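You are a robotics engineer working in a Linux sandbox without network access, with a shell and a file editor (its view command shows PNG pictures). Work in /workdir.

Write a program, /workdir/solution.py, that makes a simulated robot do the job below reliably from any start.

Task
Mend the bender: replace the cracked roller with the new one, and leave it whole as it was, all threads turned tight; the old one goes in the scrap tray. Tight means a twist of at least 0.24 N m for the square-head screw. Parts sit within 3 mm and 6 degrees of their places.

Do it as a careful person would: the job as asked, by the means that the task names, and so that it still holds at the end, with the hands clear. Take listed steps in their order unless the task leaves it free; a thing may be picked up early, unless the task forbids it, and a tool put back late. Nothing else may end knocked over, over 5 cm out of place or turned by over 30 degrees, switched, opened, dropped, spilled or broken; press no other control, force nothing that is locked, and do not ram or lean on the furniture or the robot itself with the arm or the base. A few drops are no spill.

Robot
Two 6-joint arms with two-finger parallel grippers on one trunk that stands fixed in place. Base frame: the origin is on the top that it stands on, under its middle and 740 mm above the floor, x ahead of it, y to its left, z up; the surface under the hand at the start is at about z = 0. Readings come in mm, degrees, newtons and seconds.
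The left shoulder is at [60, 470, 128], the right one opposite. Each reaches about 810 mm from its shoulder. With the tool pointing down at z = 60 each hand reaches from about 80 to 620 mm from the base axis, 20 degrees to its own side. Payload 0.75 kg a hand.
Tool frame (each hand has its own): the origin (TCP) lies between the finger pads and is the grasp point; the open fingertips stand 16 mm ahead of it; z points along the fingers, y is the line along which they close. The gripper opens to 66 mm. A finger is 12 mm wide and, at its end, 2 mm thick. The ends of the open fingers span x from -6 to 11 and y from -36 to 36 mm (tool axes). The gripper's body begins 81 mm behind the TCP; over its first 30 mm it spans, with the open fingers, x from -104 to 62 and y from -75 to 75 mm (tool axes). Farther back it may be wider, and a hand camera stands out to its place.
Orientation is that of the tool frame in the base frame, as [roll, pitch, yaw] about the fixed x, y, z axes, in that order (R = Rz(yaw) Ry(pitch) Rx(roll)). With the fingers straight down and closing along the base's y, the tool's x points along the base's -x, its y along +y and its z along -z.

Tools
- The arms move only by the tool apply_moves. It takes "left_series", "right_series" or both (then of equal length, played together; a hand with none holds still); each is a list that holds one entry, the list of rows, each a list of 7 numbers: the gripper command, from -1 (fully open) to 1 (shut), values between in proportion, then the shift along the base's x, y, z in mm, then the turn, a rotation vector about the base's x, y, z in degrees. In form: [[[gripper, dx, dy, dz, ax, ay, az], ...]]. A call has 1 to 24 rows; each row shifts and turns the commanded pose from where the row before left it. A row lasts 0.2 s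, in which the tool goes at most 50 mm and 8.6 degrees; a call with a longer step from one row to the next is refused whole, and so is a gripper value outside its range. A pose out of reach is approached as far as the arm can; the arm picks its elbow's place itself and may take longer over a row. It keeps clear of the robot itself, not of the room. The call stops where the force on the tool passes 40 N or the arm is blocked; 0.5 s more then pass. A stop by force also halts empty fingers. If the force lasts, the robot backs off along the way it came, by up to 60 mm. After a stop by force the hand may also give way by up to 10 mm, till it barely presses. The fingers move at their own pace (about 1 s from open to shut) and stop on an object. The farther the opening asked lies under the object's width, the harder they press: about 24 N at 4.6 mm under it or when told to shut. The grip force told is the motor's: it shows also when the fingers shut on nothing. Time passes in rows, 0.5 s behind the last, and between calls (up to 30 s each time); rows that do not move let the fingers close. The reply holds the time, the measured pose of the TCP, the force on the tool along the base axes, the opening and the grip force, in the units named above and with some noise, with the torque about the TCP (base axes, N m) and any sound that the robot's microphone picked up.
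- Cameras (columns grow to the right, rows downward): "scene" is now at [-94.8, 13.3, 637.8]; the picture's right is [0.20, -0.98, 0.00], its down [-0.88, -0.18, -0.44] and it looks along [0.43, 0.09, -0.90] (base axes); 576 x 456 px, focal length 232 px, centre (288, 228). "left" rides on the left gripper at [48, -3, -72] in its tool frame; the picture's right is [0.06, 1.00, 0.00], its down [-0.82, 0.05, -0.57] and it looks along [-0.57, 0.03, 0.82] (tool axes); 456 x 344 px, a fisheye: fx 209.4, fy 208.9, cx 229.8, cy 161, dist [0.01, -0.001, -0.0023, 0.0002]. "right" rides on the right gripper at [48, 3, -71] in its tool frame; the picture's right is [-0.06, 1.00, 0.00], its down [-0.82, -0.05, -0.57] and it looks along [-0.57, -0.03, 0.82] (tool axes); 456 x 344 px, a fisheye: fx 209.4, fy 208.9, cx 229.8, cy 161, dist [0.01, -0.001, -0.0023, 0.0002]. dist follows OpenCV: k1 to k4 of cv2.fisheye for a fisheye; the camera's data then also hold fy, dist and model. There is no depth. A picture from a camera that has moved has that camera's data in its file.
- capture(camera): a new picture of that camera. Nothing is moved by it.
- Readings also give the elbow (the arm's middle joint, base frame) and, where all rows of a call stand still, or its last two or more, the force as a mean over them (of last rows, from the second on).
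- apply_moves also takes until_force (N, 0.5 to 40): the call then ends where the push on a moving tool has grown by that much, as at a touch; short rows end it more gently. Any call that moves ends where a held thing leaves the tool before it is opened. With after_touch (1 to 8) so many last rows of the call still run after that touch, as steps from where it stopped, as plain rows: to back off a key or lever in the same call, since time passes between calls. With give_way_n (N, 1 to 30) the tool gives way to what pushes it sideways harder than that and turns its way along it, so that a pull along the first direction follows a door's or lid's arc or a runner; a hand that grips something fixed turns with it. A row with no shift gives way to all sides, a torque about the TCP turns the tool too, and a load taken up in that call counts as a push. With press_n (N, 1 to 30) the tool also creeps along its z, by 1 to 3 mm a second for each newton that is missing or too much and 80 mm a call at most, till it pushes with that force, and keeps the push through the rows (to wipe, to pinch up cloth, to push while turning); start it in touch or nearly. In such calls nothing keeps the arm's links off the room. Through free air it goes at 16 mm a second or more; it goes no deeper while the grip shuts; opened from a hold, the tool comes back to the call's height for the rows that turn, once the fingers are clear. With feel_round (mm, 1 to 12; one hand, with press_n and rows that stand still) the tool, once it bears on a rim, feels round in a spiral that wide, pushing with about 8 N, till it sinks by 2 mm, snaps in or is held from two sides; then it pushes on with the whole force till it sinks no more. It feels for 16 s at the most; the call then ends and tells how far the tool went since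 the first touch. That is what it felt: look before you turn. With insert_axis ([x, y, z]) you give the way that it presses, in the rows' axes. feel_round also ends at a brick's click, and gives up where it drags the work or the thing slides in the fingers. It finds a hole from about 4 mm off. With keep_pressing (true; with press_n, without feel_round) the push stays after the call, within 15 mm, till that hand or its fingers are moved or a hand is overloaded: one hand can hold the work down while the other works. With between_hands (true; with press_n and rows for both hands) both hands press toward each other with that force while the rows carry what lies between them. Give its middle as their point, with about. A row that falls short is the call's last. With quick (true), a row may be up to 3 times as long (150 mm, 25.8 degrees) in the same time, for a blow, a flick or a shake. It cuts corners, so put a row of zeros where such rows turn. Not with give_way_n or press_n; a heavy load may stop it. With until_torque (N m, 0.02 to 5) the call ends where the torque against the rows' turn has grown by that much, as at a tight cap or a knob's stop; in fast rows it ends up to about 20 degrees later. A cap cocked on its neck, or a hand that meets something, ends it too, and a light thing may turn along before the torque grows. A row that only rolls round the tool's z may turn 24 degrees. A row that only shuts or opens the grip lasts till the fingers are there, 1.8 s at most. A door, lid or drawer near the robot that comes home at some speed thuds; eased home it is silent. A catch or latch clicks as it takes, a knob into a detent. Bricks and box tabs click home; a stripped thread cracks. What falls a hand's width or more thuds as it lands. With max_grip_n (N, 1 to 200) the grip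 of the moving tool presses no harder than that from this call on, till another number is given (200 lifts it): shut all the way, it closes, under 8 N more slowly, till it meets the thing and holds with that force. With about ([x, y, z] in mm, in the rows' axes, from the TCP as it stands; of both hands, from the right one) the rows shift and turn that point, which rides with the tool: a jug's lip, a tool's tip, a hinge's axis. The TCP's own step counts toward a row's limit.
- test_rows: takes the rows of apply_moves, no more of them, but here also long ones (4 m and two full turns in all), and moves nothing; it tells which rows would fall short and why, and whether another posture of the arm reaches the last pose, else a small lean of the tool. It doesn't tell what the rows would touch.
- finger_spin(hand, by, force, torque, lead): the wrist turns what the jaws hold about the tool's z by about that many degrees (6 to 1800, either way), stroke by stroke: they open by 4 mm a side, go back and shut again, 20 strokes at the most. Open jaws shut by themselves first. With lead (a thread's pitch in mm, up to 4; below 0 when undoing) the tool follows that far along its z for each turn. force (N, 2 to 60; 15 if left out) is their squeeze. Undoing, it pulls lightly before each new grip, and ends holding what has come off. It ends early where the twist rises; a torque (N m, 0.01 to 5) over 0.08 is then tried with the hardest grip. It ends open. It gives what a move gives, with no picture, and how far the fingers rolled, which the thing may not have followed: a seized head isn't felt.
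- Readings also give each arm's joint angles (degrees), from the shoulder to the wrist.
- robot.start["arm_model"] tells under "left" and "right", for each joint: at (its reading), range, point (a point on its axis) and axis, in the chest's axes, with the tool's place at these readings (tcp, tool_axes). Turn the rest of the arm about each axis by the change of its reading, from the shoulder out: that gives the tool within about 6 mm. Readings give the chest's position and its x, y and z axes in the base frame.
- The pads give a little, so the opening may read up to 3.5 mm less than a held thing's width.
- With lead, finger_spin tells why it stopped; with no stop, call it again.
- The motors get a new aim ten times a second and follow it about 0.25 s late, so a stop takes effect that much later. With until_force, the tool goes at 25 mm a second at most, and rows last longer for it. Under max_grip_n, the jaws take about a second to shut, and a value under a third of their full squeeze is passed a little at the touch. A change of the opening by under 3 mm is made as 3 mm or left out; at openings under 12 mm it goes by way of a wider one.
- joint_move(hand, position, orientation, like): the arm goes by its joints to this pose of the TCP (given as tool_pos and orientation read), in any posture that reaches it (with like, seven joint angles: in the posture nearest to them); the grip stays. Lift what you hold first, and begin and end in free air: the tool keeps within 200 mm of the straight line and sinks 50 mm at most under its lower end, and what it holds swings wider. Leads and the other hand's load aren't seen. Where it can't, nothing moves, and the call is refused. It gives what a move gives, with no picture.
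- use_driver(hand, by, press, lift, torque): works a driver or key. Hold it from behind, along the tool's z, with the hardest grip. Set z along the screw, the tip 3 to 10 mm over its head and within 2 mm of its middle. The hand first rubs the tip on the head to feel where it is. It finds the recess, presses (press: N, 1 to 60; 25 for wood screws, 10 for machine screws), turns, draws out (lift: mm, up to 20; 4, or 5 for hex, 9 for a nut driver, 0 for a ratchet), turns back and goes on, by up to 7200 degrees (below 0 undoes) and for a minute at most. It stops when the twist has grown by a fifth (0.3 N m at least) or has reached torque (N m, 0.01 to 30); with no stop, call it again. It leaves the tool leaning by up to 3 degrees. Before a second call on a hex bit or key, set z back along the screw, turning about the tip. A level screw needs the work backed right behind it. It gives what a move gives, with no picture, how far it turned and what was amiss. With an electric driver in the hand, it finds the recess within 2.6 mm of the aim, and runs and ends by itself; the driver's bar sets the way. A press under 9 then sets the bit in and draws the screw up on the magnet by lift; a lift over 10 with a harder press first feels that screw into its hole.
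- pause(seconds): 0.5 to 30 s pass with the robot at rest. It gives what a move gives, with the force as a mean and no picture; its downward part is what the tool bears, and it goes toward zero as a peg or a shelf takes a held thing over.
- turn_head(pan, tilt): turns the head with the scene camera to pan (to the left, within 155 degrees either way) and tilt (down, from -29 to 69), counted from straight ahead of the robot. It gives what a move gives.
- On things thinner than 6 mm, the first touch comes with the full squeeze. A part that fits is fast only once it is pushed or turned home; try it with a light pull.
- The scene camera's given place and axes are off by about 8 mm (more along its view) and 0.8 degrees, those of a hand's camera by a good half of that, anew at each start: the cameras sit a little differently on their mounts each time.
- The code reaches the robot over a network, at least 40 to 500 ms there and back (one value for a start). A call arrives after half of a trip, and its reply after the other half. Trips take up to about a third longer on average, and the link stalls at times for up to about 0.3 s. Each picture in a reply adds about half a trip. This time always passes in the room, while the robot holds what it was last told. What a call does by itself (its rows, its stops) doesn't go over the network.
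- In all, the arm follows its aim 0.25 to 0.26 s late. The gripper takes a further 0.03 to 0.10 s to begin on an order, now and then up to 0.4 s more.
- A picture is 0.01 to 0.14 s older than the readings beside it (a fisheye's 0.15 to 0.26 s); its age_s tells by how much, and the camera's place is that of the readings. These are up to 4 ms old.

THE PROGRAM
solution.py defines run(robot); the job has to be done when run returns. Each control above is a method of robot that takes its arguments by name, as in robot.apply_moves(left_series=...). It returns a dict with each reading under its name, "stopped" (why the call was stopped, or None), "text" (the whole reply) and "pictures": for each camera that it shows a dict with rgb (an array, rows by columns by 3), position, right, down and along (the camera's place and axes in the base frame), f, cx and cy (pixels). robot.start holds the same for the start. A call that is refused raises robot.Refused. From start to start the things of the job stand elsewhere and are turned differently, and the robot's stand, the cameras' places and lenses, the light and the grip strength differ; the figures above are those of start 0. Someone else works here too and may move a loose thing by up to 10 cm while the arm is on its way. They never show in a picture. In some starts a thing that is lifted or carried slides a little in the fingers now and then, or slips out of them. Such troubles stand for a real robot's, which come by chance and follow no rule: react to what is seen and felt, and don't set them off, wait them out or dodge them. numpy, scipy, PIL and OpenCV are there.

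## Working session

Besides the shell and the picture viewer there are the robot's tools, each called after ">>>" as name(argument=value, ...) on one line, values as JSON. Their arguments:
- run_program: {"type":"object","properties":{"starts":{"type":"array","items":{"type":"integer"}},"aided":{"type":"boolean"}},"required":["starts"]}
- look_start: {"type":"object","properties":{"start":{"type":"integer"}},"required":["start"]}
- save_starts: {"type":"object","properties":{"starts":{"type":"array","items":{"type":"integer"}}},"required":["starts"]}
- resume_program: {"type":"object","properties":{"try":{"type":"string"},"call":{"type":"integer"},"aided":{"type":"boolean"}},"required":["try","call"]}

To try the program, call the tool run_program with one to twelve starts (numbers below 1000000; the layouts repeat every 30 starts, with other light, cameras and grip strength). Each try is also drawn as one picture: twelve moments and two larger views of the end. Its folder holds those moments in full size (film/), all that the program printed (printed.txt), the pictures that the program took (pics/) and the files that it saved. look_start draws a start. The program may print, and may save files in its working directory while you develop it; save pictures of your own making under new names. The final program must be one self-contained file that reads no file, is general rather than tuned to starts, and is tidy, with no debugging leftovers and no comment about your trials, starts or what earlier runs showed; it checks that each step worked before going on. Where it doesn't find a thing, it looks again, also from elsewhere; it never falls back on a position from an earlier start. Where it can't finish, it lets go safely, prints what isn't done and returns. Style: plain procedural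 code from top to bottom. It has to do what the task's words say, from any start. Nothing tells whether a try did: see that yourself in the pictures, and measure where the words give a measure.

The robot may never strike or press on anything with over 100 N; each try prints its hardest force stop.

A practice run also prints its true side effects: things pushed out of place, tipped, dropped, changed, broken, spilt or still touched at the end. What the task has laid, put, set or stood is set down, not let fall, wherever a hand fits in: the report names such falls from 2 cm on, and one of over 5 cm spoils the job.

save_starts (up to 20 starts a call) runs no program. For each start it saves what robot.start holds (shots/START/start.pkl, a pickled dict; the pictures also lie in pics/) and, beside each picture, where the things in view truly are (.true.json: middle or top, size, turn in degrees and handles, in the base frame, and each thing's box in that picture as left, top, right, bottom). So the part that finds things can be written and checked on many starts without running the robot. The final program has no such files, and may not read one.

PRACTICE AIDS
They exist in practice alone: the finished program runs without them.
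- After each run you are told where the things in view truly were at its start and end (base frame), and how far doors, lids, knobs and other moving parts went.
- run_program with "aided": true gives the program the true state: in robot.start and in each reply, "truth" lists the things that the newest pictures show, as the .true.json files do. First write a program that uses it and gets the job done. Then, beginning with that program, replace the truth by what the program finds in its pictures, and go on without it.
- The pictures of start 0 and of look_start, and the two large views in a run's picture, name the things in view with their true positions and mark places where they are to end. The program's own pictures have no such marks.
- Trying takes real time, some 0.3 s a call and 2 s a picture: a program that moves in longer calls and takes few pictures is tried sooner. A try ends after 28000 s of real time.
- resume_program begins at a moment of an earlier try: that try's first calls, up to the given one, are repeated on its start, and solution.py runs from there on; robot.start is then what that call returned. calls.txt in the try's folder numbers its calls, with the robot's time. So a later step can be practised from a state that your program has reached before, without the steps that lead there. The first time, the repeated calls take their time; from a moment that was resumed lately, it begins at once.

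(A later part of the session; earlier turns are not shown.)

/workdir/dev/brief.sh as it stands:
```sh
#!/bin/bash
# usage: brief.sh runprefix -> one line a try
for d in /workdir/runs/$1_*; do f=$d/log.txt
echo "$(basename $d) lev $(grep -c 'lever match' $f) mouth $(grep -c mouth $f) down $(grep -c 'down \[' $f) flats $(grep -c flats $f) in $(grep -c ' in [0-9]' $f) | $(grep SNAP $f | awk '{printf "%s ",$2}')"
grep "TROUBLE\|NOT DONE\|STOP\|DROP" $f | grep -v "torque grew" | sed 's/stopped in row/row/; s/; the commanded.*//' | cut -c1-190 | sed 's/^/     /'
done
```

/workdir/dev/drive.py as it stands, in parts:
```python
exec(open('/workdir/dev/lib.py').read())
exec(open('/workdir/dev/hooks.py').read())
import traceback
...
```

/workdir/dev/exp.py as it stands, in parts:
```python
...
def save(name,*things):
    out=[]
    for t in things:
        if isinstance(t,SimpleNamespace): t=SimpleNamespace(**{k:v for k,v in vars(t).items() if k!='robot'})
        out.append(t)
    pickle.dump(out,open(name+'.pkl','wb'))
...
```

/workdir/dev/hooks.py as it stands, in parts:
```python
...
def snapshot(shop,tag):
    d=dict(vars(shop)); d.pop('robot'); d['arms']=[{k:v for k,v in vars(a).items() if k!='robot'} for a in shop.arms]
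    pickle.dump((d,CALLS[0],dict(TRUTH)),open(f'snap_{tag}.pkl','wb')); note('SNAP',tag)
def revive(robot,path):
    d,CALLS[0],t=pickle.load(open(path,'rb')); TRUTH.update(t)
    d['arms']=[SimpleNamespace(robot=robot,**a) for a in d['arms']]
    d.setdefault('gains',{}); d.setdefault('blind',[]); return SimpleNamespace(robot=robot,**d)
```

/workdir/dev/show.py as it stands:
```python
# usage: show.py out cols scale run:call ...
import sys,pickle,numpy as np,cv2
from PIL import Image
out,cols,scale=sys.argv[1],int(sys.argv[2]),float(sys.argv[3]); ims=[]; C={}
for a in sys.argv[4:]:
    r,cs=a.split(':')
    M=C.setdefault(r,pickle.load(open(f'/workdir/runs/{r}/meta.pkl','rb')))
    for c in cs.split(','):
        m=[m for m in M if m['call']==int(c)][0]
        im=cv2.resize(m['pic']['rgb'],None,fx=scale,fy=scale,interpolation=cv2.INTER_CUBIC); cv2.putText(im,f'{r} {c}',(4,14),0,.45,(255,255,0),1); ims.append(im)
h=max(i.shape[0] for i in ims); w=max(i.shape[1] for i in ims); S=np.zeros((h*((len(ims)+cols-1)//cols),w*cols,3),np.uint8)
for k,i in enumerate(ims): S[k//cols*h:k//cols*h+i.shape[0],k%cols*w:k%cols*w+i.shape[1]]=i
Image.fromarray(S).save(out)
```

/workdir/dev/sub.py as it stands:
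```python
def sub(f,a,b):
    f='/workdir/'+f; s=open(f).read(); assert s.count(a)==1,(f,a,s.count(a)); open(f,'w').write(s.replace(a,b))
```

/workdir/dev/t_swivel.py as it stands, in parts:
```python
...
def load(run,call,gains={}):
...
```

>>> run_program(starts=[250,251,252,253,254,255,256,257,258,259,260,276], aided=true)

```text
start 250: the program ran to its end; ended at 502 s after 302 calls; force stops 0; side effects: none; picture: runs/051_start250/film.png
truly, at the start (base frame, mm): new roller middle [175.0, -208.0, 11.0], turned 84.0 degrees; bending lever middle [255.0, -50.0, 32.0], turned -90.0 degrees; cover disc middle [255.0, 45.0, 51.0], turned -90.0 degrees; square-head screw middle [255.0, 45.0, 55.0], turned -90.0 degrees; cracked roller middle [255.0, 45.0, 23.0], turned -90.0 degrees; bender scrap top [345.0, 264.0, 4.0], turned -55.0 degrees; box key middle [405.0, -187.0, 63.0], turned -81.0 degrees; key stand middle [405.0, -187.0, 14.0], turned -81.0 degrees; scrap tray middle [345.0, 264.0, 18.0], turned -55.0 degrees; leaflet middle [600.0, 52.0, 133.0], turned -88.0 degrees
truly, at the end (base frame, mm): new roller middle [255.0, 45.0, 23.0], turned 159.0 degrees; bending lever middle [254.0, -50.0, 32.0], turned -90.0 degrees; cover disc middle [255.0, 45.0, 51.0], turned -91.0 degrees; square-head screw middle [255.0, 45.0, 55.0], turned -14.0 degrees; cracked roller middle [356.0, 265.0, 15.0], turned 140.0 degrees; bender scrap top [345.0, 264.0, 4.0], turned -55.0 degrees; scrap tray middle [345.0, 264.0, 18.0], turned -55.0 degrees; box key middle [405.0, -187.0, 63.0], turned -81.0 degrees; key stand middle [405.0, -187.0, 14.0], turned -81.0 degrees
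The screw was twisted with 0.42 N m.

start 251: the program ran to its end; ended at 471 s after 291 calls; force stops 0; side effects: none; picture: runs/051_start251/film.png
truly, at the start (base frame, mm): new roller middle [96.0, -48.0, 11.0], turned -133.0 degrees; bending lever middle [305.0, 50.0, 32.0], turned -90.0 degrees; cover disc middle [305.0, 145.0, 51.0], turned -90.0 degrees; square-head screw middle [305.0, 145.0, 55.0], turned -90.0 degrees; cracked roller middle [305.0, 145.0, 23.0], turned -90.0 degrees; bender scrap top [384.0, 388.0, 4.0], turned -111.0 degrees; box key middle [377.0, -157.0, 63.0], turned -80.0 degrees; scrap tray middle [384.0, 388.0, 18.0], turned -111.0 degrees; key stand middle [377.0, -157.0, 14.0], turned -80.0 degrees; leaflet middle [639.0, -37.0, 133.0], turned -92.0 degrees
truly, at the end (base frame, mm): new roller middle [305.0, 145.0, 23.0], turned -88.0 degrees; bending lever middle [305.0, 50.0, 32.0], turned -90.0 degrees; cover disc middle [305.0, 144.0, 51.0], turned -89.0 degrees; square-head screw middle [305.0, 145.0, 55.0], turned -30.0 degrees; cracked roller middle [400.0, 390.0, 15.0], turned 145.0 degrees; bender scrap top [384.0, 388.0, 4.0], turned -111.0 degrees; scrap tray middle [384.0, 388.0, 18.0], turned -111.0 degrees; box key middle [377.0, -157.0, 63.0], turned -80.0 degrees; key stand middle [377.0, -157.0, 14.0], turned -80.0 degrees
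The screw was twisted with 0.50 N m.

start 252: the program ran to its end; ended at 546 s after 311 calls; force stops 0; side effects: none; picture: runs/051_start252/film.png
truly, at the start (base frame, mm): new roller middle [39.0, -188.0, 11.0], turned 19.0 degrees; bending lever middle [255.0, -100.0, 32.0], turned -90.0 degrees; cover disc middle [255.0, -5.0, 51.0], turned -90.0 degrees; square-head screw middle [255.0, -5.0, 55.0], turned -90.0 degrees; cracked roller middle [255.0, -5.0, 23.0], turned -90.0 degrees; bender scrap top [224.0, 222.0, 4.0], turned -109.0 degrees; box key middle [371.0, -332.0, 63.0], turned -57.0 degrees; scrap tray middle [224.0, 222.0, 18.0], turned -109.0 degrees; key stand middle [371.0, -332.0, 14.0], turned -57.0 degrees; leaflet middle [599.0, 23.0, 133.0], turned -94.0 degrees
truly, at the end (base frame, mm): new roller middle [255.0, -5.0, 23.0], turned 64.0 degrees; bending lever middle [255.0, -100.0, 32.0], turned -90.0 degrees; cover disc middle [255.0, -5.0, 51.0], turned -88.0 degrees; square-head screw middle [255.0, -5.0, 55.0], turned -29.0 degrees; cracked roller middle [231.0, 208.0, 15.0], turned -110.0 degrees; bender scrap top [224.0, 222.0, 4.0], turned -109.0 degrees; box key middle [371.0, -332.0, 63.0], turned -57.0 degrees; key stand middle [371.0, -332.0, 14.0], turned -57.0 degrees; scrap tray middle [224.0, 222.0, 18.0], turned -109.0 degrees
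The screw was twisted with 0.45 N m.

start 253: the program ran to its end; ended at 529 s after 351 calls; force stops 0; side effects: none; picture: runs/051_start253/film.png
truly, at the start (base frame, mm): new roller middle [122.0, 28.0, 11.0], turned 46.0 degrees; bending lever middle [255.0, -50.0, 32.0], turned -90.0 degrees; cover disc middle [255.0, 45.0, 51.0], turned -90.0 degrees; square-head screw middle [255.0, 45.0, 55.0], turned -90.0 degrees; cracked roller middle [255.0, 45.0, 23.0], turned -90.0 degrees; bender scrap top [234.0, 234.0, 4.0], turned -88.0 degrees; box key middle [323.0, -241.0, 63.0], turned -77.0 degrees; scrap tray middle [234.0, 234.0, 18.0], turned -88.0 degrees; leaflet middle [566.0, 56.0, 133.0], turned -98.0 degrees; key stand middle [323.0, -241.0, 14.0], turned -77.0 degrees
truly, at the end (base frame, mm): new roller middle [255.0, 44.0, 23.0], turned 91.0 degrees; bending lever middle [255.0, -50.0, 32.0], turned -90.0 degrees; cover disc middle [255.0, 46.0, 51.0], turned -90.0 degrees; square-head screw middle [255.0, 45.0, 55.0], turned -10.0 degrees; cracked roller middle [243.0, 232.0, 15.0], turned -60.0 degrees; bender scrap top [234.0, 234.0, 4.0], turned -88.0 degrees; box key middle [323.0, -241.0, 63.0], turned -77.0 degrees; scrap tray middle [234.0, 234.0, 18.0], turned -88.0 degrees; key stand middle [323.0, -241.0, 14.0], turned -77.0 degrees
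The screw was twisted with 0.44 N m.

start 254: the program ran to its end; ended at 466 s after 299 calls; force stops 0; side effects: none; picture: runs/051_start254/film.png
truly, at the start (base frame, mm): new roller middle [207.0, -261.0, 11.0], turned 39.0 degrees; bending lever middle [205.0, -50.0, 32.0], turned -90.0 degrees; cover disc middle [205.0, 45.0, 51.0], turned -90.0 degrees; square-head screw middle [205.0, 45.0, 55.0], turned -90.0 degrees; cracked roller middle [205.0, 45.0, 23.0], turned -90.0 degrees; bender scrap top [229.0, 317.0, 4.0], turned -80.0 degrees; box key middle [361.0, -253.0, 63.0], turned -69.0 degrees; key stand middle [361.0, -253.0, 14.0], turned -69.0 degrees; leaflet middle [532.0, 31.0, 133.0], turned -93.0 degrees; scrap tray middle [229.0, 317.0, 18.0], turned -80.0 degrees
truly, at the end (base frame, mm): new roller middle [205.0, 45.0, 23.0], turned 115.0 degrees; bending lever middle [204.0, -51.0, 32.0], turned -90.0 degrees; cover disc middle [204.0, 46.0, 51.0], turned -90.0 degrees; square-head screw middle [205.0, 45.0, 55.0], turned -18.0 degrees; cracked roller middle [236.0, 323.0, 15.0], turned -95.0 degrees; bender scrap top [229.0, 317.0, 4.0], turned -80.0 degrees; scrap tray middle [229.0, 317.0, 18.0], turned -80.0 degrees; box key middle [361.0, -253.0, 63.0], turned -69.0 degrees; key stand middle [361.0, -253.0, 14.0], turned -69.0 degrees
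The screw was twisted with 0.47 N m.

start 255: the program ran to its end; ended at 512 s after 306 calls; force stops 0; side effects: none; picture: runs/051_start255/film.png
truly, at the start (base frame, mm): new roller middle [299.0, -274.0, 11.0], turned 122.0 degrees; bending lever middle [305.0, -50.0, 32.0], turned -90.0 degrees; cover disc middle [305.0, 45.0, 51.0], turned -90.0 degrees; square-head screw middle [305.0, 45.0, 55.0], turned -90.0 degrees; cracked roller middle [305.0, 45.0, 23.0], turned -90.0 degrees; bender scrap top [411.0, 309.0, 4.0], turned -71.0 degrees; scrap tray middle [411.0, 309.0, 18.0], turned -71.0 degrees; box key middle [408.0, -300.0, 63.0], turned -78.0 degrees; key stand middle [408.0, -300.0, 14.0], turned -78.0 degrees; leaflet middle [612.0, -133.0, 133.0], turned -85.0 degrees
truly, at the end (base frame, mm): new roller middle [305.0, 45.0, 23.0], turned -178.0 degrees; bending lever middle [304.0, -50.0, 32.0], turned -90.0 degrees; cover disc middle [305.0, 46.0, 51.0], turned -91.0 degrees; square-head screw middle [305.0, 45.0, 55.0], turned -15.0 degrees; cracked roller middle [424.0, 308.0, 15.0], turned 140.0 degrees; bender scrap top [411.0, 309.0, 4.0], turned -71.0 degrees; box key middle [408.0, -300.0, 63.0], turned -78.0 degrees; key stand middle [408.0, -300.0, 14.0], turned -78.0 degrees; scrap tray middle [411.0, 309.0, 18.0], turned -71.0 degrees
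The screw was twisted with 0.43 N m.

start 256: the program crashed; ended at 327 s after 198 calls; force stops 0; side effects: none; picture: runs/051_start256/film.png
truly, at the start (base frame, mm): new roller middle [180.0, -231.0, 11.0], turned -111.0 degrees; bending lever middle [255.0, 0.0, 32.0], turned -90.0 degrees; cover disc middle [255.0, 95.0, 51.0], turned -90.0 degrees; square-head screw middle [255.0, 95.0, 55.0], turned -90.0 degrees; cracked roller middle [255.0, 95.0, 23.0], turned -90.0 degrees; bender scrap top [192.0, 300.0, 4.0], turned -85.0 degrees; leaflet middle [540.0, -20.0, 133.0], turned -94.0 degrees; box key middle [298.0, -261.0, 63.0], turned -95.0 degrees; scrap tray middle [192.0, 300.0, 18.0], turned -85.0 degrees; key stand middle [298.0, -261.0, 14.0], turned -95.0 degrees
truly, at the end (base frame, mm): new roller middle [255.0, 95.0, 23.0], turned -40.0 degrees; bending lever middle [279.0, -1.0, 32.0], turned -119.0 degrees; cover disc middle [325.0, 83.0, 49.0], turned -119.0 degrees; square-head screw middle [325.0, 83.0, 53.0], turned -29.0 degrees; cracked roller middle [199.0, 305.0, 15.0], turned -85.0 degrees; bender scrap top [192.0, 300.0, 4.0], turned -85.0 degrees; box key middle [298.0, -261.0, 63.0], turned -95.0 degrees; scrap tray middle [192.0, 300.0, 18.0], turned -85.0 degrees; key stand middle [298.0, -261.0, 14.0], turned -95.0 degrees; leaflet middle [540.0, -20.0, 133.0], turned -94.0 degrees
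Traceback (most recent call last):
  File "solution.py", line 3, in run
    drive(robot)
    ~~~~~^^^^^^^
  File "<string>", line 34, in drive
  File "<string>", line 32, in snapshot
_pickle.PicklingError: Can't pickle <class '<run_path>.Spy'>: import of module '<run_path>' failed

start 257: the program ran to its end; ended at 621 s after 298 calls; force stops 0; side effects: none; picture: runs/051_start257/film.png
truly, at the start (base frame, mm): new roller middle [113.0, -201.0, 11.0], turned 116.0 degrees; bending lever middle [255.0, -100.0, 32.0], turned -90.0 degrees; cover disc middle [255.0, -5.0, 51.0], turned -90.0 degrees; square-head screw middle [255.0, -5.0, 55.0], turned -90.0 degrees; cracked roller middle [255.0, -5.0, 23.0], turned -90.0 degrees; bender scrap top [187.0, 172.0, 4.0], turned -88.0 degrees; box key middle [304.0, -377.0, 63.0], turned -52.0 degrees; leaflet middle [564.0, 26.0, 133.0], turned -95.0 degrees; key stand middle [304.0, -377.0, 14.0], turned -52.0 degrees; scrap tray middle [187.0, 172.0, 18.0], turned -88.0 degrees
truly, at the end (base frame, mm): new roller middle [255.0, -5.0, 23.0], turned 27.0 degrees; bending lever middle [255.0, -100.0, 32.0], turned -90.0 degrees; cover disc middle [256.0, -5.0, 51.0], turned -91.0 degrees; square-head screw middle [255.0, -5.0, 55.0], turned -29.0 degrees; cracked roller middle [192.0, 179.0, 15.0], turned -105.0 degrees; bender scrap top [187.0, 172.0, 4.0], turned -88.0 degrees; box key middle [304.0, -377.0, 63.0], turned -52.0 degrees; key stand middle [304.0, -377.0, 14.0], turned -52.0 degrees; scrap tray middle [187.0, 172.0, 18.0], turned -88.0 degrees
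The screw was twisted with 0.44 N m.

start 258: the program ran to its end; ended at 445 s after 276 calls; force stops 0; side effects: none; picture: runs/051_start258/film.png
truly, at the start (base frame, mm): new roller middle [192.0, -231.0, 11.0], turned -157.0 degrees; bending lever middle [255.0, 0.0, 32.0], turned -90.0 degrees; cover disc middle [255.0, 95.0, 51.0], turned -90.0 degrees; square-head screw middle [255.0, 95.0, 55.0], turned -90.0 degrees; cracked roller middle [255.0, 95.0, 23.0], turned -90.0 degrees; bender scrap top [248.0, 329.0, 4.0], turned -54.0 degrees; box key middle [344.0, -227.0, 63.0], turned -57.0 degrees; key stand middle [344.0, -227.0, 14.0], turned -57.0 degrees; scrap tray middle [248.0, 329.0, 18.0], turned -54.0 degrees; leaflet middle [577.0, 113.0, 133.0], turned -86.0 degrees
truly, at the end (base frame, mm): new roller middle [192.0, -231.0, 11.0], turned -157.0 degrees; bending lever middle [279.0, -1.0, 32.0], turned -119.0 degrees; cover disc middle [325.0, 82.0, 49.0], turned -118.0 degrees; square-head screw middle [325.0, 82.0, 53.0], turned -29.0 degrees; cracked roller middle [370.0, 227.0, 25.0], turned 19.0 degrees; bender scrap top [248.0, 330.0, 4.0], turned -54.0 degrees; scrap tray middle [248.0, 330.0, 18.0], turned -54.0 degrees; box key middle [344.0, -227.0, 63.0], turned -57.0 degrees; key stand middle [344.0, -227.0, 14.0], turned -57.0 degrees
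Setback: the left jaws stand at 0.0 mm instead of 49.8 mm.
Setback: the left hand's camera does not find the old roller.
Setback: the left hand's camera does not find the old roller.
Setback: the left hand's camera does not find the old roller.
Setback: the left hand's camera does not find the old roller.
Setback: the left hand's camera does not find the old roller.
Setback: the left hand's camera does not find the old roller.
Setback: the left hand's camera does not find the old roller.
Setback: the left hand's camera does not find the old roller.
Setback: the left hand's camera does not find the old roller.
Setback: the left hand's camera does not find the old roller.
Setback: the left hand's camera does not find the old roller.
NOT DONE put the cracked roller in the scrap tray

start 259: the program ran to its end; ended at 542 s after 333 calls; force stops 0; side effects: none; picture: runs/051_start259/film.png
truly, at the start (base frame, mm): new roller middle [295.0, -231.0, 11.0], turned -179.0 degrees; bending lever middle [305.0, -50.0, 32.0], turned -90.0 degrees; cover disc middle [305.0, 45.0, 51.0], turned -90.0 degrees; square-head screw middle [305.0, 45.0, 55.0], turned -90.0 degrees; cracked roller middle [305.0, 45.0, 23.0], turned -90.0 degrees; bender scrap top [421.0, 279.0, 4.0], turned -91.0 degrees; box key middle [404.0, -265.0, 63.0], turned -112.0 degrees; key stand middle [404.0, -265.0, 14.0], turned -112.0 degrees; scrap tray middle [421.0, 279.0, 18.0], turned -91.0 degrees; leaflet middle [633.0, 26.0, 133.0], turned -93.0 degrees
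truly, at the end (base frame, mm): new roller middle [305.0, 45.0, 23.0], turned 62.0 degrees; bending lever middle [305.0, -50.0, 32.0], turned -90.0 degrees; cover disc middle [305.0, 45.0, 51.0], turned -91.0 degrees; square-head screw middle [305.0, 45.0, 55.0], turned -28.0 degrees; cracked roller middle [435.0, 286.0, 15.0], turned 150.0 degrees; bender scrap top [421.0, 279.0, 4.0], turned -91.0 degrees; box key middle [404.0, -265.0, 63.0], turned -112.0 degrees; key stand middle [404.0, -265.0, 14.0], turned -112.0 degrees; scrap tray middle [421.0, 279.0, 18.0], turned -91.0 degrees
Setback: the right jaws stand at 0.0 mm instead of 49.8 mm.
The screw was twisted with 0.48 N m.

start 260: the program ran to its end; ended at 482 s after 296 calls; force stops 0; side effects: none; picture: runs/051_start260/film.png
truly, at the start (base frame, mm): new roller middle [357.0, -159.0, 11.0], turned -21.0 degrees; bending lever middle [205.0, -50.0, 32.0], turned -90.0 degrees; cover disc middle [205.0, 45.0, 51.0], turned -90.0 degrees; square-head screw middle [205.0, 45.0, 55.0], turned -90.0 degrees; cracked roller middle [205.0, 45.0, 23.0], turned -90.0 degrees; bender scrap top [286.0, 218.0, 4.0], turned -112.0 degrees; box key middle [254.0, -272.0, 63.0], turned -93.0 degrees; scrap tray middle [286.0, 218.0, 18.0], turned -112.0 degrees; leaflet middle [542.0, -145.0, 133.0], turned -87.0 degrees; key stand middle [254.0, -272.0, 14.0], turned -93.0 degrees
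truly, at the end (base frame, mm): new roller middle [205.0, 46.0, 23.0], turned -34.0 degrees; bending lever middle [205.0, -50.0, 32.0], turned -90.0 degrees; cover disc middle [205.0, 46.0, 51.0], turned -90.0 degrees; square-head screw middle [205.0, 45.0, 55.0], turned -30.0 degrees; cracked roller middle [292.0, 222.0, 15.0], turned 144.0 degrees; bender scrap top [286.0, 218.0, 4.0], turned -112.0 degrees; box key middle [254.0, -272.0, 63.0], turned -93.0 degrees; key stand middle [254.0, -272.0, 14.0], turned -93.0 degrees; scrap tray middle [286.0, 218.0, 18.0], turned -112.0 degrees; leaflet middle [542.0, -145.0, 133.0], turned -87.0 degrees
The screw was twisted with 0.40 N m.

start 276: the program ran to its end; ended at 498 s after 309 calls; force stops 0; side effects: none; picture: runs/051_start276/film.png
truly, at the start (base frame, mm): new roller middle [66.0, -100.0, 11.0], turned -13.0 degrees; bending lever middle [305.0, -50.0, 32.0], turned -90.0 degrees; cover disc middle [305.0, 45.0, 51.0], turned -90.0 degrees; square-head screw middle [305.0, 45.0, 55.0], turned -90.0 degrees; cracked roller middle [305.0, 45.0, 23.0], turned -90.0 degrees; bender scrap top [433.0, 220.0, 4.0], turned -100.0 degrees; scrap tray middle [433.0, 220.0, 18.0], turned -100.0 degrees; box key middle [266.0, -319.0, 63.0], turned -113.0 degrees; key stand middle [266.0, -319.0, 14.0], turned -113.0 degrees; leaflet middle [631.0, -122.0, 133.0], turned -79.0 degrees
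truly, at the end (base frame, mm): new roller middle [305.0, 45.0, 23.0], turned 45.0 degrees; bending lever middle [305.0, -50.0, 32.0], turned -90.0 degrees; cover disc middle [305.0, 45.0, 51.0], turned -89.0 degrees; square-head screw middle [305.0, 45.0, 55.0], turned -16.0 degrees; cracked roller middle [451.0, 223.0, 15.0], turned 140.0 degrees; bender scrap top [433.0, 220.0, 4.0], turned -100.0 degrees; box key middle [266.0, -319.0, 63.0], turned -113.0 degrees; key stand middle [266.0, -319.0, 14.0], turned -113.0 degrees; scrap tray middle [433.0, 220.0, 18.0], turned -100.0 degrees
The screw was twisted with 0.50 N m.
```

```bash
cd /workdir; bash dev/brief.sh 051
```

```text
051_start250 lev 4 mouth 1 down 1 flats 3 in 6 | 0s 28s 125s 183s 232s 285s 348s 466s 
051_start251 lev 4 mouth 1 down 1 flats 3 in 6 | 0s 27s 124s 172s 219s 262s 317s 442s 
051_start252 lev 4 mouth 1 down 1 flats 3 in 6 | 0s 30s 136s 196s 246s 312s 383s 512s 
051_start253 lev 4 mouth 1 down 1 flats 3 in 6 | 0s 26s 118s 169s 211s 255s 331s 491s 
051_start254 lev 4 mouth 1 down 1 flats 3 in 6 | 0s 25s 117s 172s 215s 253s 312s 433s 
051_start255 lev 4 mouth 1 down 1 flats 3 in 6 | 0s 27s 124s 178s 230s 283s 349s 478s 
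051_start256 lev 2 mouth 1 down 2 flats 0 in 0 | 0s 29s 133s 188s 233s 
051_start257 lev 4 mouth 1 down 1 flats 3 in 6 | 0s 36s 151s 221s 281s 342s 422s 577s 
051_start258 lev 2 mouth 0 down 0 flats 0 in 0 | 0s 30s 136s 196s 
     #125 231s STOP apply_moves row 15 (left hand): the held thing left the tool
     #125 231s TROUBLE the left jaws stand at 0.0 mm instead of 49.8 mm ['scrap_old_roller:516', 'carry_roller:467', 'check_grip:16']
     #141 252s TROUBLE the left hand's camera does not find the old roller ['scrap_old_roller:508', 'go_over_roller:423', 'see_lying_roller:406']
     #153 268s TROUBLE the left hand's camera does not find the old roller ['scrap_old_roller:508', 'go_over_roller:423', 'see_lying_roller:406']
     #167 287s TROUBLE the left hand's camera does not find the old roller ['scrap_old_roller:508', 'go_over_roller:423', 'see_lying_roller:406']
     #180 308s TROUBLE the left hand's camera does not find the old roller ['scrap_old_roller:508', 'go_over_roller:423', 'see_lying_roller:406']
     #193 326s TROUBLE the left hand's camera does not find the old roller ['scrap_old_roller:508', 'go_over_roller:423', 'see_lying_roller:406']
     #207 345s TROUBLE the left hand's camera does not find the old roller ['scrap_old_roller:508', 'go_over_roller:423', 'see_lying_roller:406']
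     #221 366s TROUBLE the left hand's camera does not find the old roller ['scrap_old_roller:508', 'go_over_roller:423', 'see_lying_roller:406']
     #233 382s TROUBLE the left hand's camera does not find the old roller ['scrap_old_roller:508', 'go_over_roller:423', 'see_lying_roller:406']
     #247 402s TROUBLE the left hand's camera does not find the old roller ['scrap_old_roller:508', 'go_over_roller:423', 'see_lying_roller:406']
     #261 423s TROUBLE the left hand's camera does not find the old roller ['scrap_old_roller:508', 'go_over_roller:423', 'see_lying_roller:406']
     #274 441s TROUBLE the left hand's camera does not find the old roller ['scrap_old_roller:508', 'go_over_roller:423', 'see_lying_roller:406']
     #274 441s NOT DONE put the cracked roller in the scrap tray
051_start259 lev 4 mouth 1 down 1 flats 3 in 6 | 0s 27s 123s 181s 231s 307s 366s 502s 
     #158 256s STOP apply_moves row 12 (right hand): the held thing left the tool
     #158 256s TROUBLE the right jaws stand at 0.0 mm instead of 49.8 mm ['fit_new_roller:564', 'carry_roller:467', 'check_grip:16']
051_start260 lev 4 mouth 1 down 1 flats 3 in 6 | 0s 26s 121s 175s 220s 263s 327s 450s 
051_start276 lev 4 mouth 1 down 1 flats 3 in 6 | 0s 27s 122s 176s 224s 265s 327s 466s 
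```

```bash
cd /workdir; python3 - <<'E'
exec(open('dev/sub.py').read())
sub('dev/hooks.py',"d=dict(vars(shop)); d.pop('robot');","d=dict(vars(shop)); d.pop('robot'); d['giver']=None;")
sub('dev/hooks.py',"d.setdefault('gains',{});","d.setdefault('gains',{}); d.setdefault('giver',None);")
E
sed -n '/SNAP 3/,$p' runs/051_start258/log.txt | grep -v "spot \(tray\|key\|new\)" | cut -c1-150 | head -30; python3 dev/show.py /tmp/a.png 3 1.0 051_start258:135,141,153,167,180,193
```

```text
#104 196s SNAP 3
#113 209s look n 178 jump [-3.2  1.6  0.4]
#113 209s  see old [-0.   0.  11.5] 0.86 0.86 err [-0.   0.1 -0.5] tilt 0.2/0
#117 214s  see old [-0.1  0.2 12.5] 0.76 0.80 err [-0.2  0.3  0.5] tilt 0.6/0
#123 223s  see old [-0.6  0.9 13.1] 0.41 0.77 err [-0.7 -0.1  1.1] tilt 0.8/0
#125 231s STOP apply_moves stopped in row 15 (left hand): the held thing left the tool; the commanded pose is now the measured one
#125 231s TROUBLE the left jaws stand at 0.0 mm instead of 49.8 mm ['scrap_old_roller:516', 'carry_roller:467', 'check_grip:16']
#132 238s spot old [373. 234.   0.] 0.0
#136 238s spot old [370. 234.   0.] 0.0
#141 252s  see old [119.6 143.6  34.4] 0.12 0.09 err [ 4.6 11.6 20.4] tilt 0.1/90
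#141 252s TROUBLE the left hand's camera does not find the old roller ['scrap_old_roller:508', 'go_over_roller:423', 'see_lying_roller:406']
#145 259s spot old [373. 234.   0.] 0.0
#149 259s spot old [373. 234.   0.] 0.0
#153 268s  see old [118.2 125.8   5.3] 0.28 0.23 err [ 3.2 -6.2 -8.7] tilt 0.1/90
#153 268s TROUBLE the left hand's camera does not find the old roller ['scrap_old_roller:508', 'go_over_roller:423', 'see_lying_roller:406']
#157 273s spot old [373. 234.   0.] 0.0
#161 273s spot old [373. 234.   0.] 0.0
#167 287s  see old [120.2 119.4   7.1] 0.14 0.14 err [  5.4 -12.5  -6.9] tilt 1.1/90
#167 287s TROUBLE the left hand's camera does not find the old roller ['scrap_old_roller:508', 'go_over_roller:423', 'see_lying_roller:406']
#172 296s spot old [373. 234.   0.] 0.0
#176 296s spot old [373. 234.   0.] 0.0
#180 308s  see old [118.9 142.7  28. ] 0.12 0.10 err [ 3.7 10.6 14. ] tilt 0.8/90
#180 308s TROUBLE the left hand's camera does not find the old roller ['scrap_old_roller:508', 'go_over_roller:423', 'see_lying_roller:406']
#184 315s spot old [370. 234.   0.] 0.0
#188 315s spot old [373. 234.   0.] 0.0
#193 326s  see old [118.1 125.4   5.7] 0.26 0.24 err [ 3.1 -6.6 -8.3] tilt 0.2/90
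#193 326s TROUBLE the left hand's camera does not find the old roller ['scrap_old_roller:508', 'go_over_roller:423', 'see_lying_roller:406']
#197 330s spot old [373. 234.   0.] 0.0
#201 330s spot old [373. 234.   0.] 0.0
#207 345s  see old [118.9 121.3   5.3] 0.15 0.16 err [  4.1 -10.6  -8.7] tilt 0.9/90
```

View /tmp/a.png

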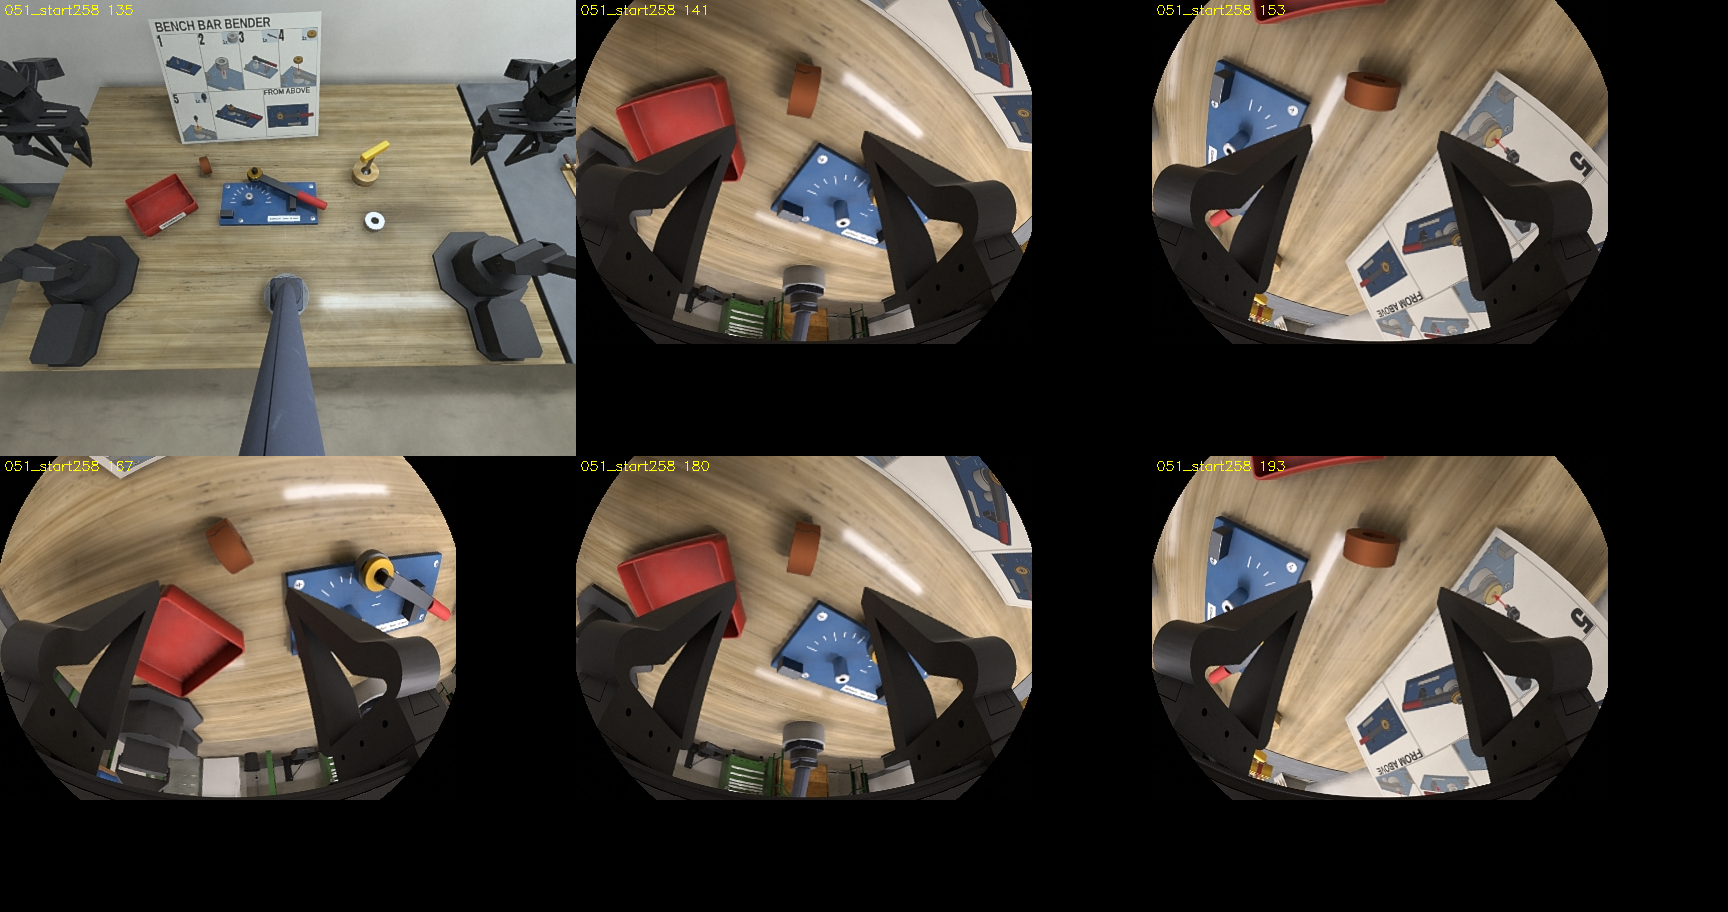

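```bash
cd /workdir; grep -l "NOT DONE" runs/046_*/log.txt; f=$(grep -l "NOT DONE" runs/046_*/log.txt | head -1); grep -A14 DROP $f | grep -v "spot \(tray\|key\)" | cut -c1-140 | tail -22; sed -n 1,12p runs/051_start258/calls.txt; sed -n 120,128p runs/051_start258/calls.txt | cut -c1-200
```

```text
runs/046_start214/log.txt
#163 250s DROP [ 3.8 -1.6 60.8] roller ['line_up', 'lower_over_post', 'fit_new_roller']
#166 254s TROUBLE the right jaws stand at 0.0 mm instead of 49.8 mm ['fit_new_roller:562', 'lower_over_post:529', 'line_up:52', 'check_grip:
#173 262s spot old [289. 231.   0.] 0.0
#174 262s spot new [-100. -424.    0.] 0.0
#178 272s  see new [-336.3 -497.4   22.7] 0.24 0.20 err [-360.3 -475.4   -3.3] tilt 0.1/90
#178 272s TROUBLE the right hand's camera does not find the new roller ['fit_new_roller:553', 'go_over_roller:422', 'see_lying_roller:403']
#183 279s spot old [289. 231.   0.] 0.0
#184 279s spot new [-100. -424.    0.] 0.0
#188 288s  see new [-312.6 -467.5   16.8] 0.25 0.13 err [-336.7 -445.5   -9.2] tilt 0.3/90
#188 288s TROUBLE the right hand's camera does not find the new roller ['fit_new_roller:553', 'go_over_roller:422', 'see_lying_roller:403']
1 1.1 s apply_moves
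2 2.2 s joint_move
3 4.7 s apply_moves
4 6.0 s pause
5 6.3 s capture
6 7.7 s apply_moves
7 8.8 s joint_move
8 11.8 s apply_moves
9 13.1 s pause
10 13.4 s capture
11 15.0 s turn_head
12 16.4 s pause
120 219.8 s apply_moves
121 221.7 s apply_moves
122 223.0 s pause
123 223.3 s capture
124 226.2 s apply_moves
125 230.6 s apply_moves
126 232.4 s apply_moves
127 234.4 s apply_moves
128 235.7 s apply_moves
```

```bash
cd /workdir; python3 - <<'E'
import pickle,cv2,numpy as np
from PIL import Image
M=pickle.load(open('runs/046_start214/meta.pkl','rb'))
for m in M:
    if 160<m['call']<180: print(m['call'],m['name'],m['truth'].get('new roller',{}).get('centre'),m['truth'].get('new roller',{}).get('tilt'))
m=[m for m in M if m['call']==174][0]
im=m['pic']['rgb']; Image.fromarray(cv2.resize(im[120:300,140:440],None,fx=4,fy=4,interpolation=cv2.INTER_CUBIC)).save('/tmp/a.png')
E
```

```text
162 right [302.0, 46.0, 70.0] 2
171 scene [329.0, 23.0, 37.0] 90
172 scene [329.0, 23.0, 37.0] 90
173 scene [329.0, 23.0, 37.0] 90
174 scene [329.0, 23.0, 37.0] 90
178 right [329.0, 23.0, 37.0] 90
```

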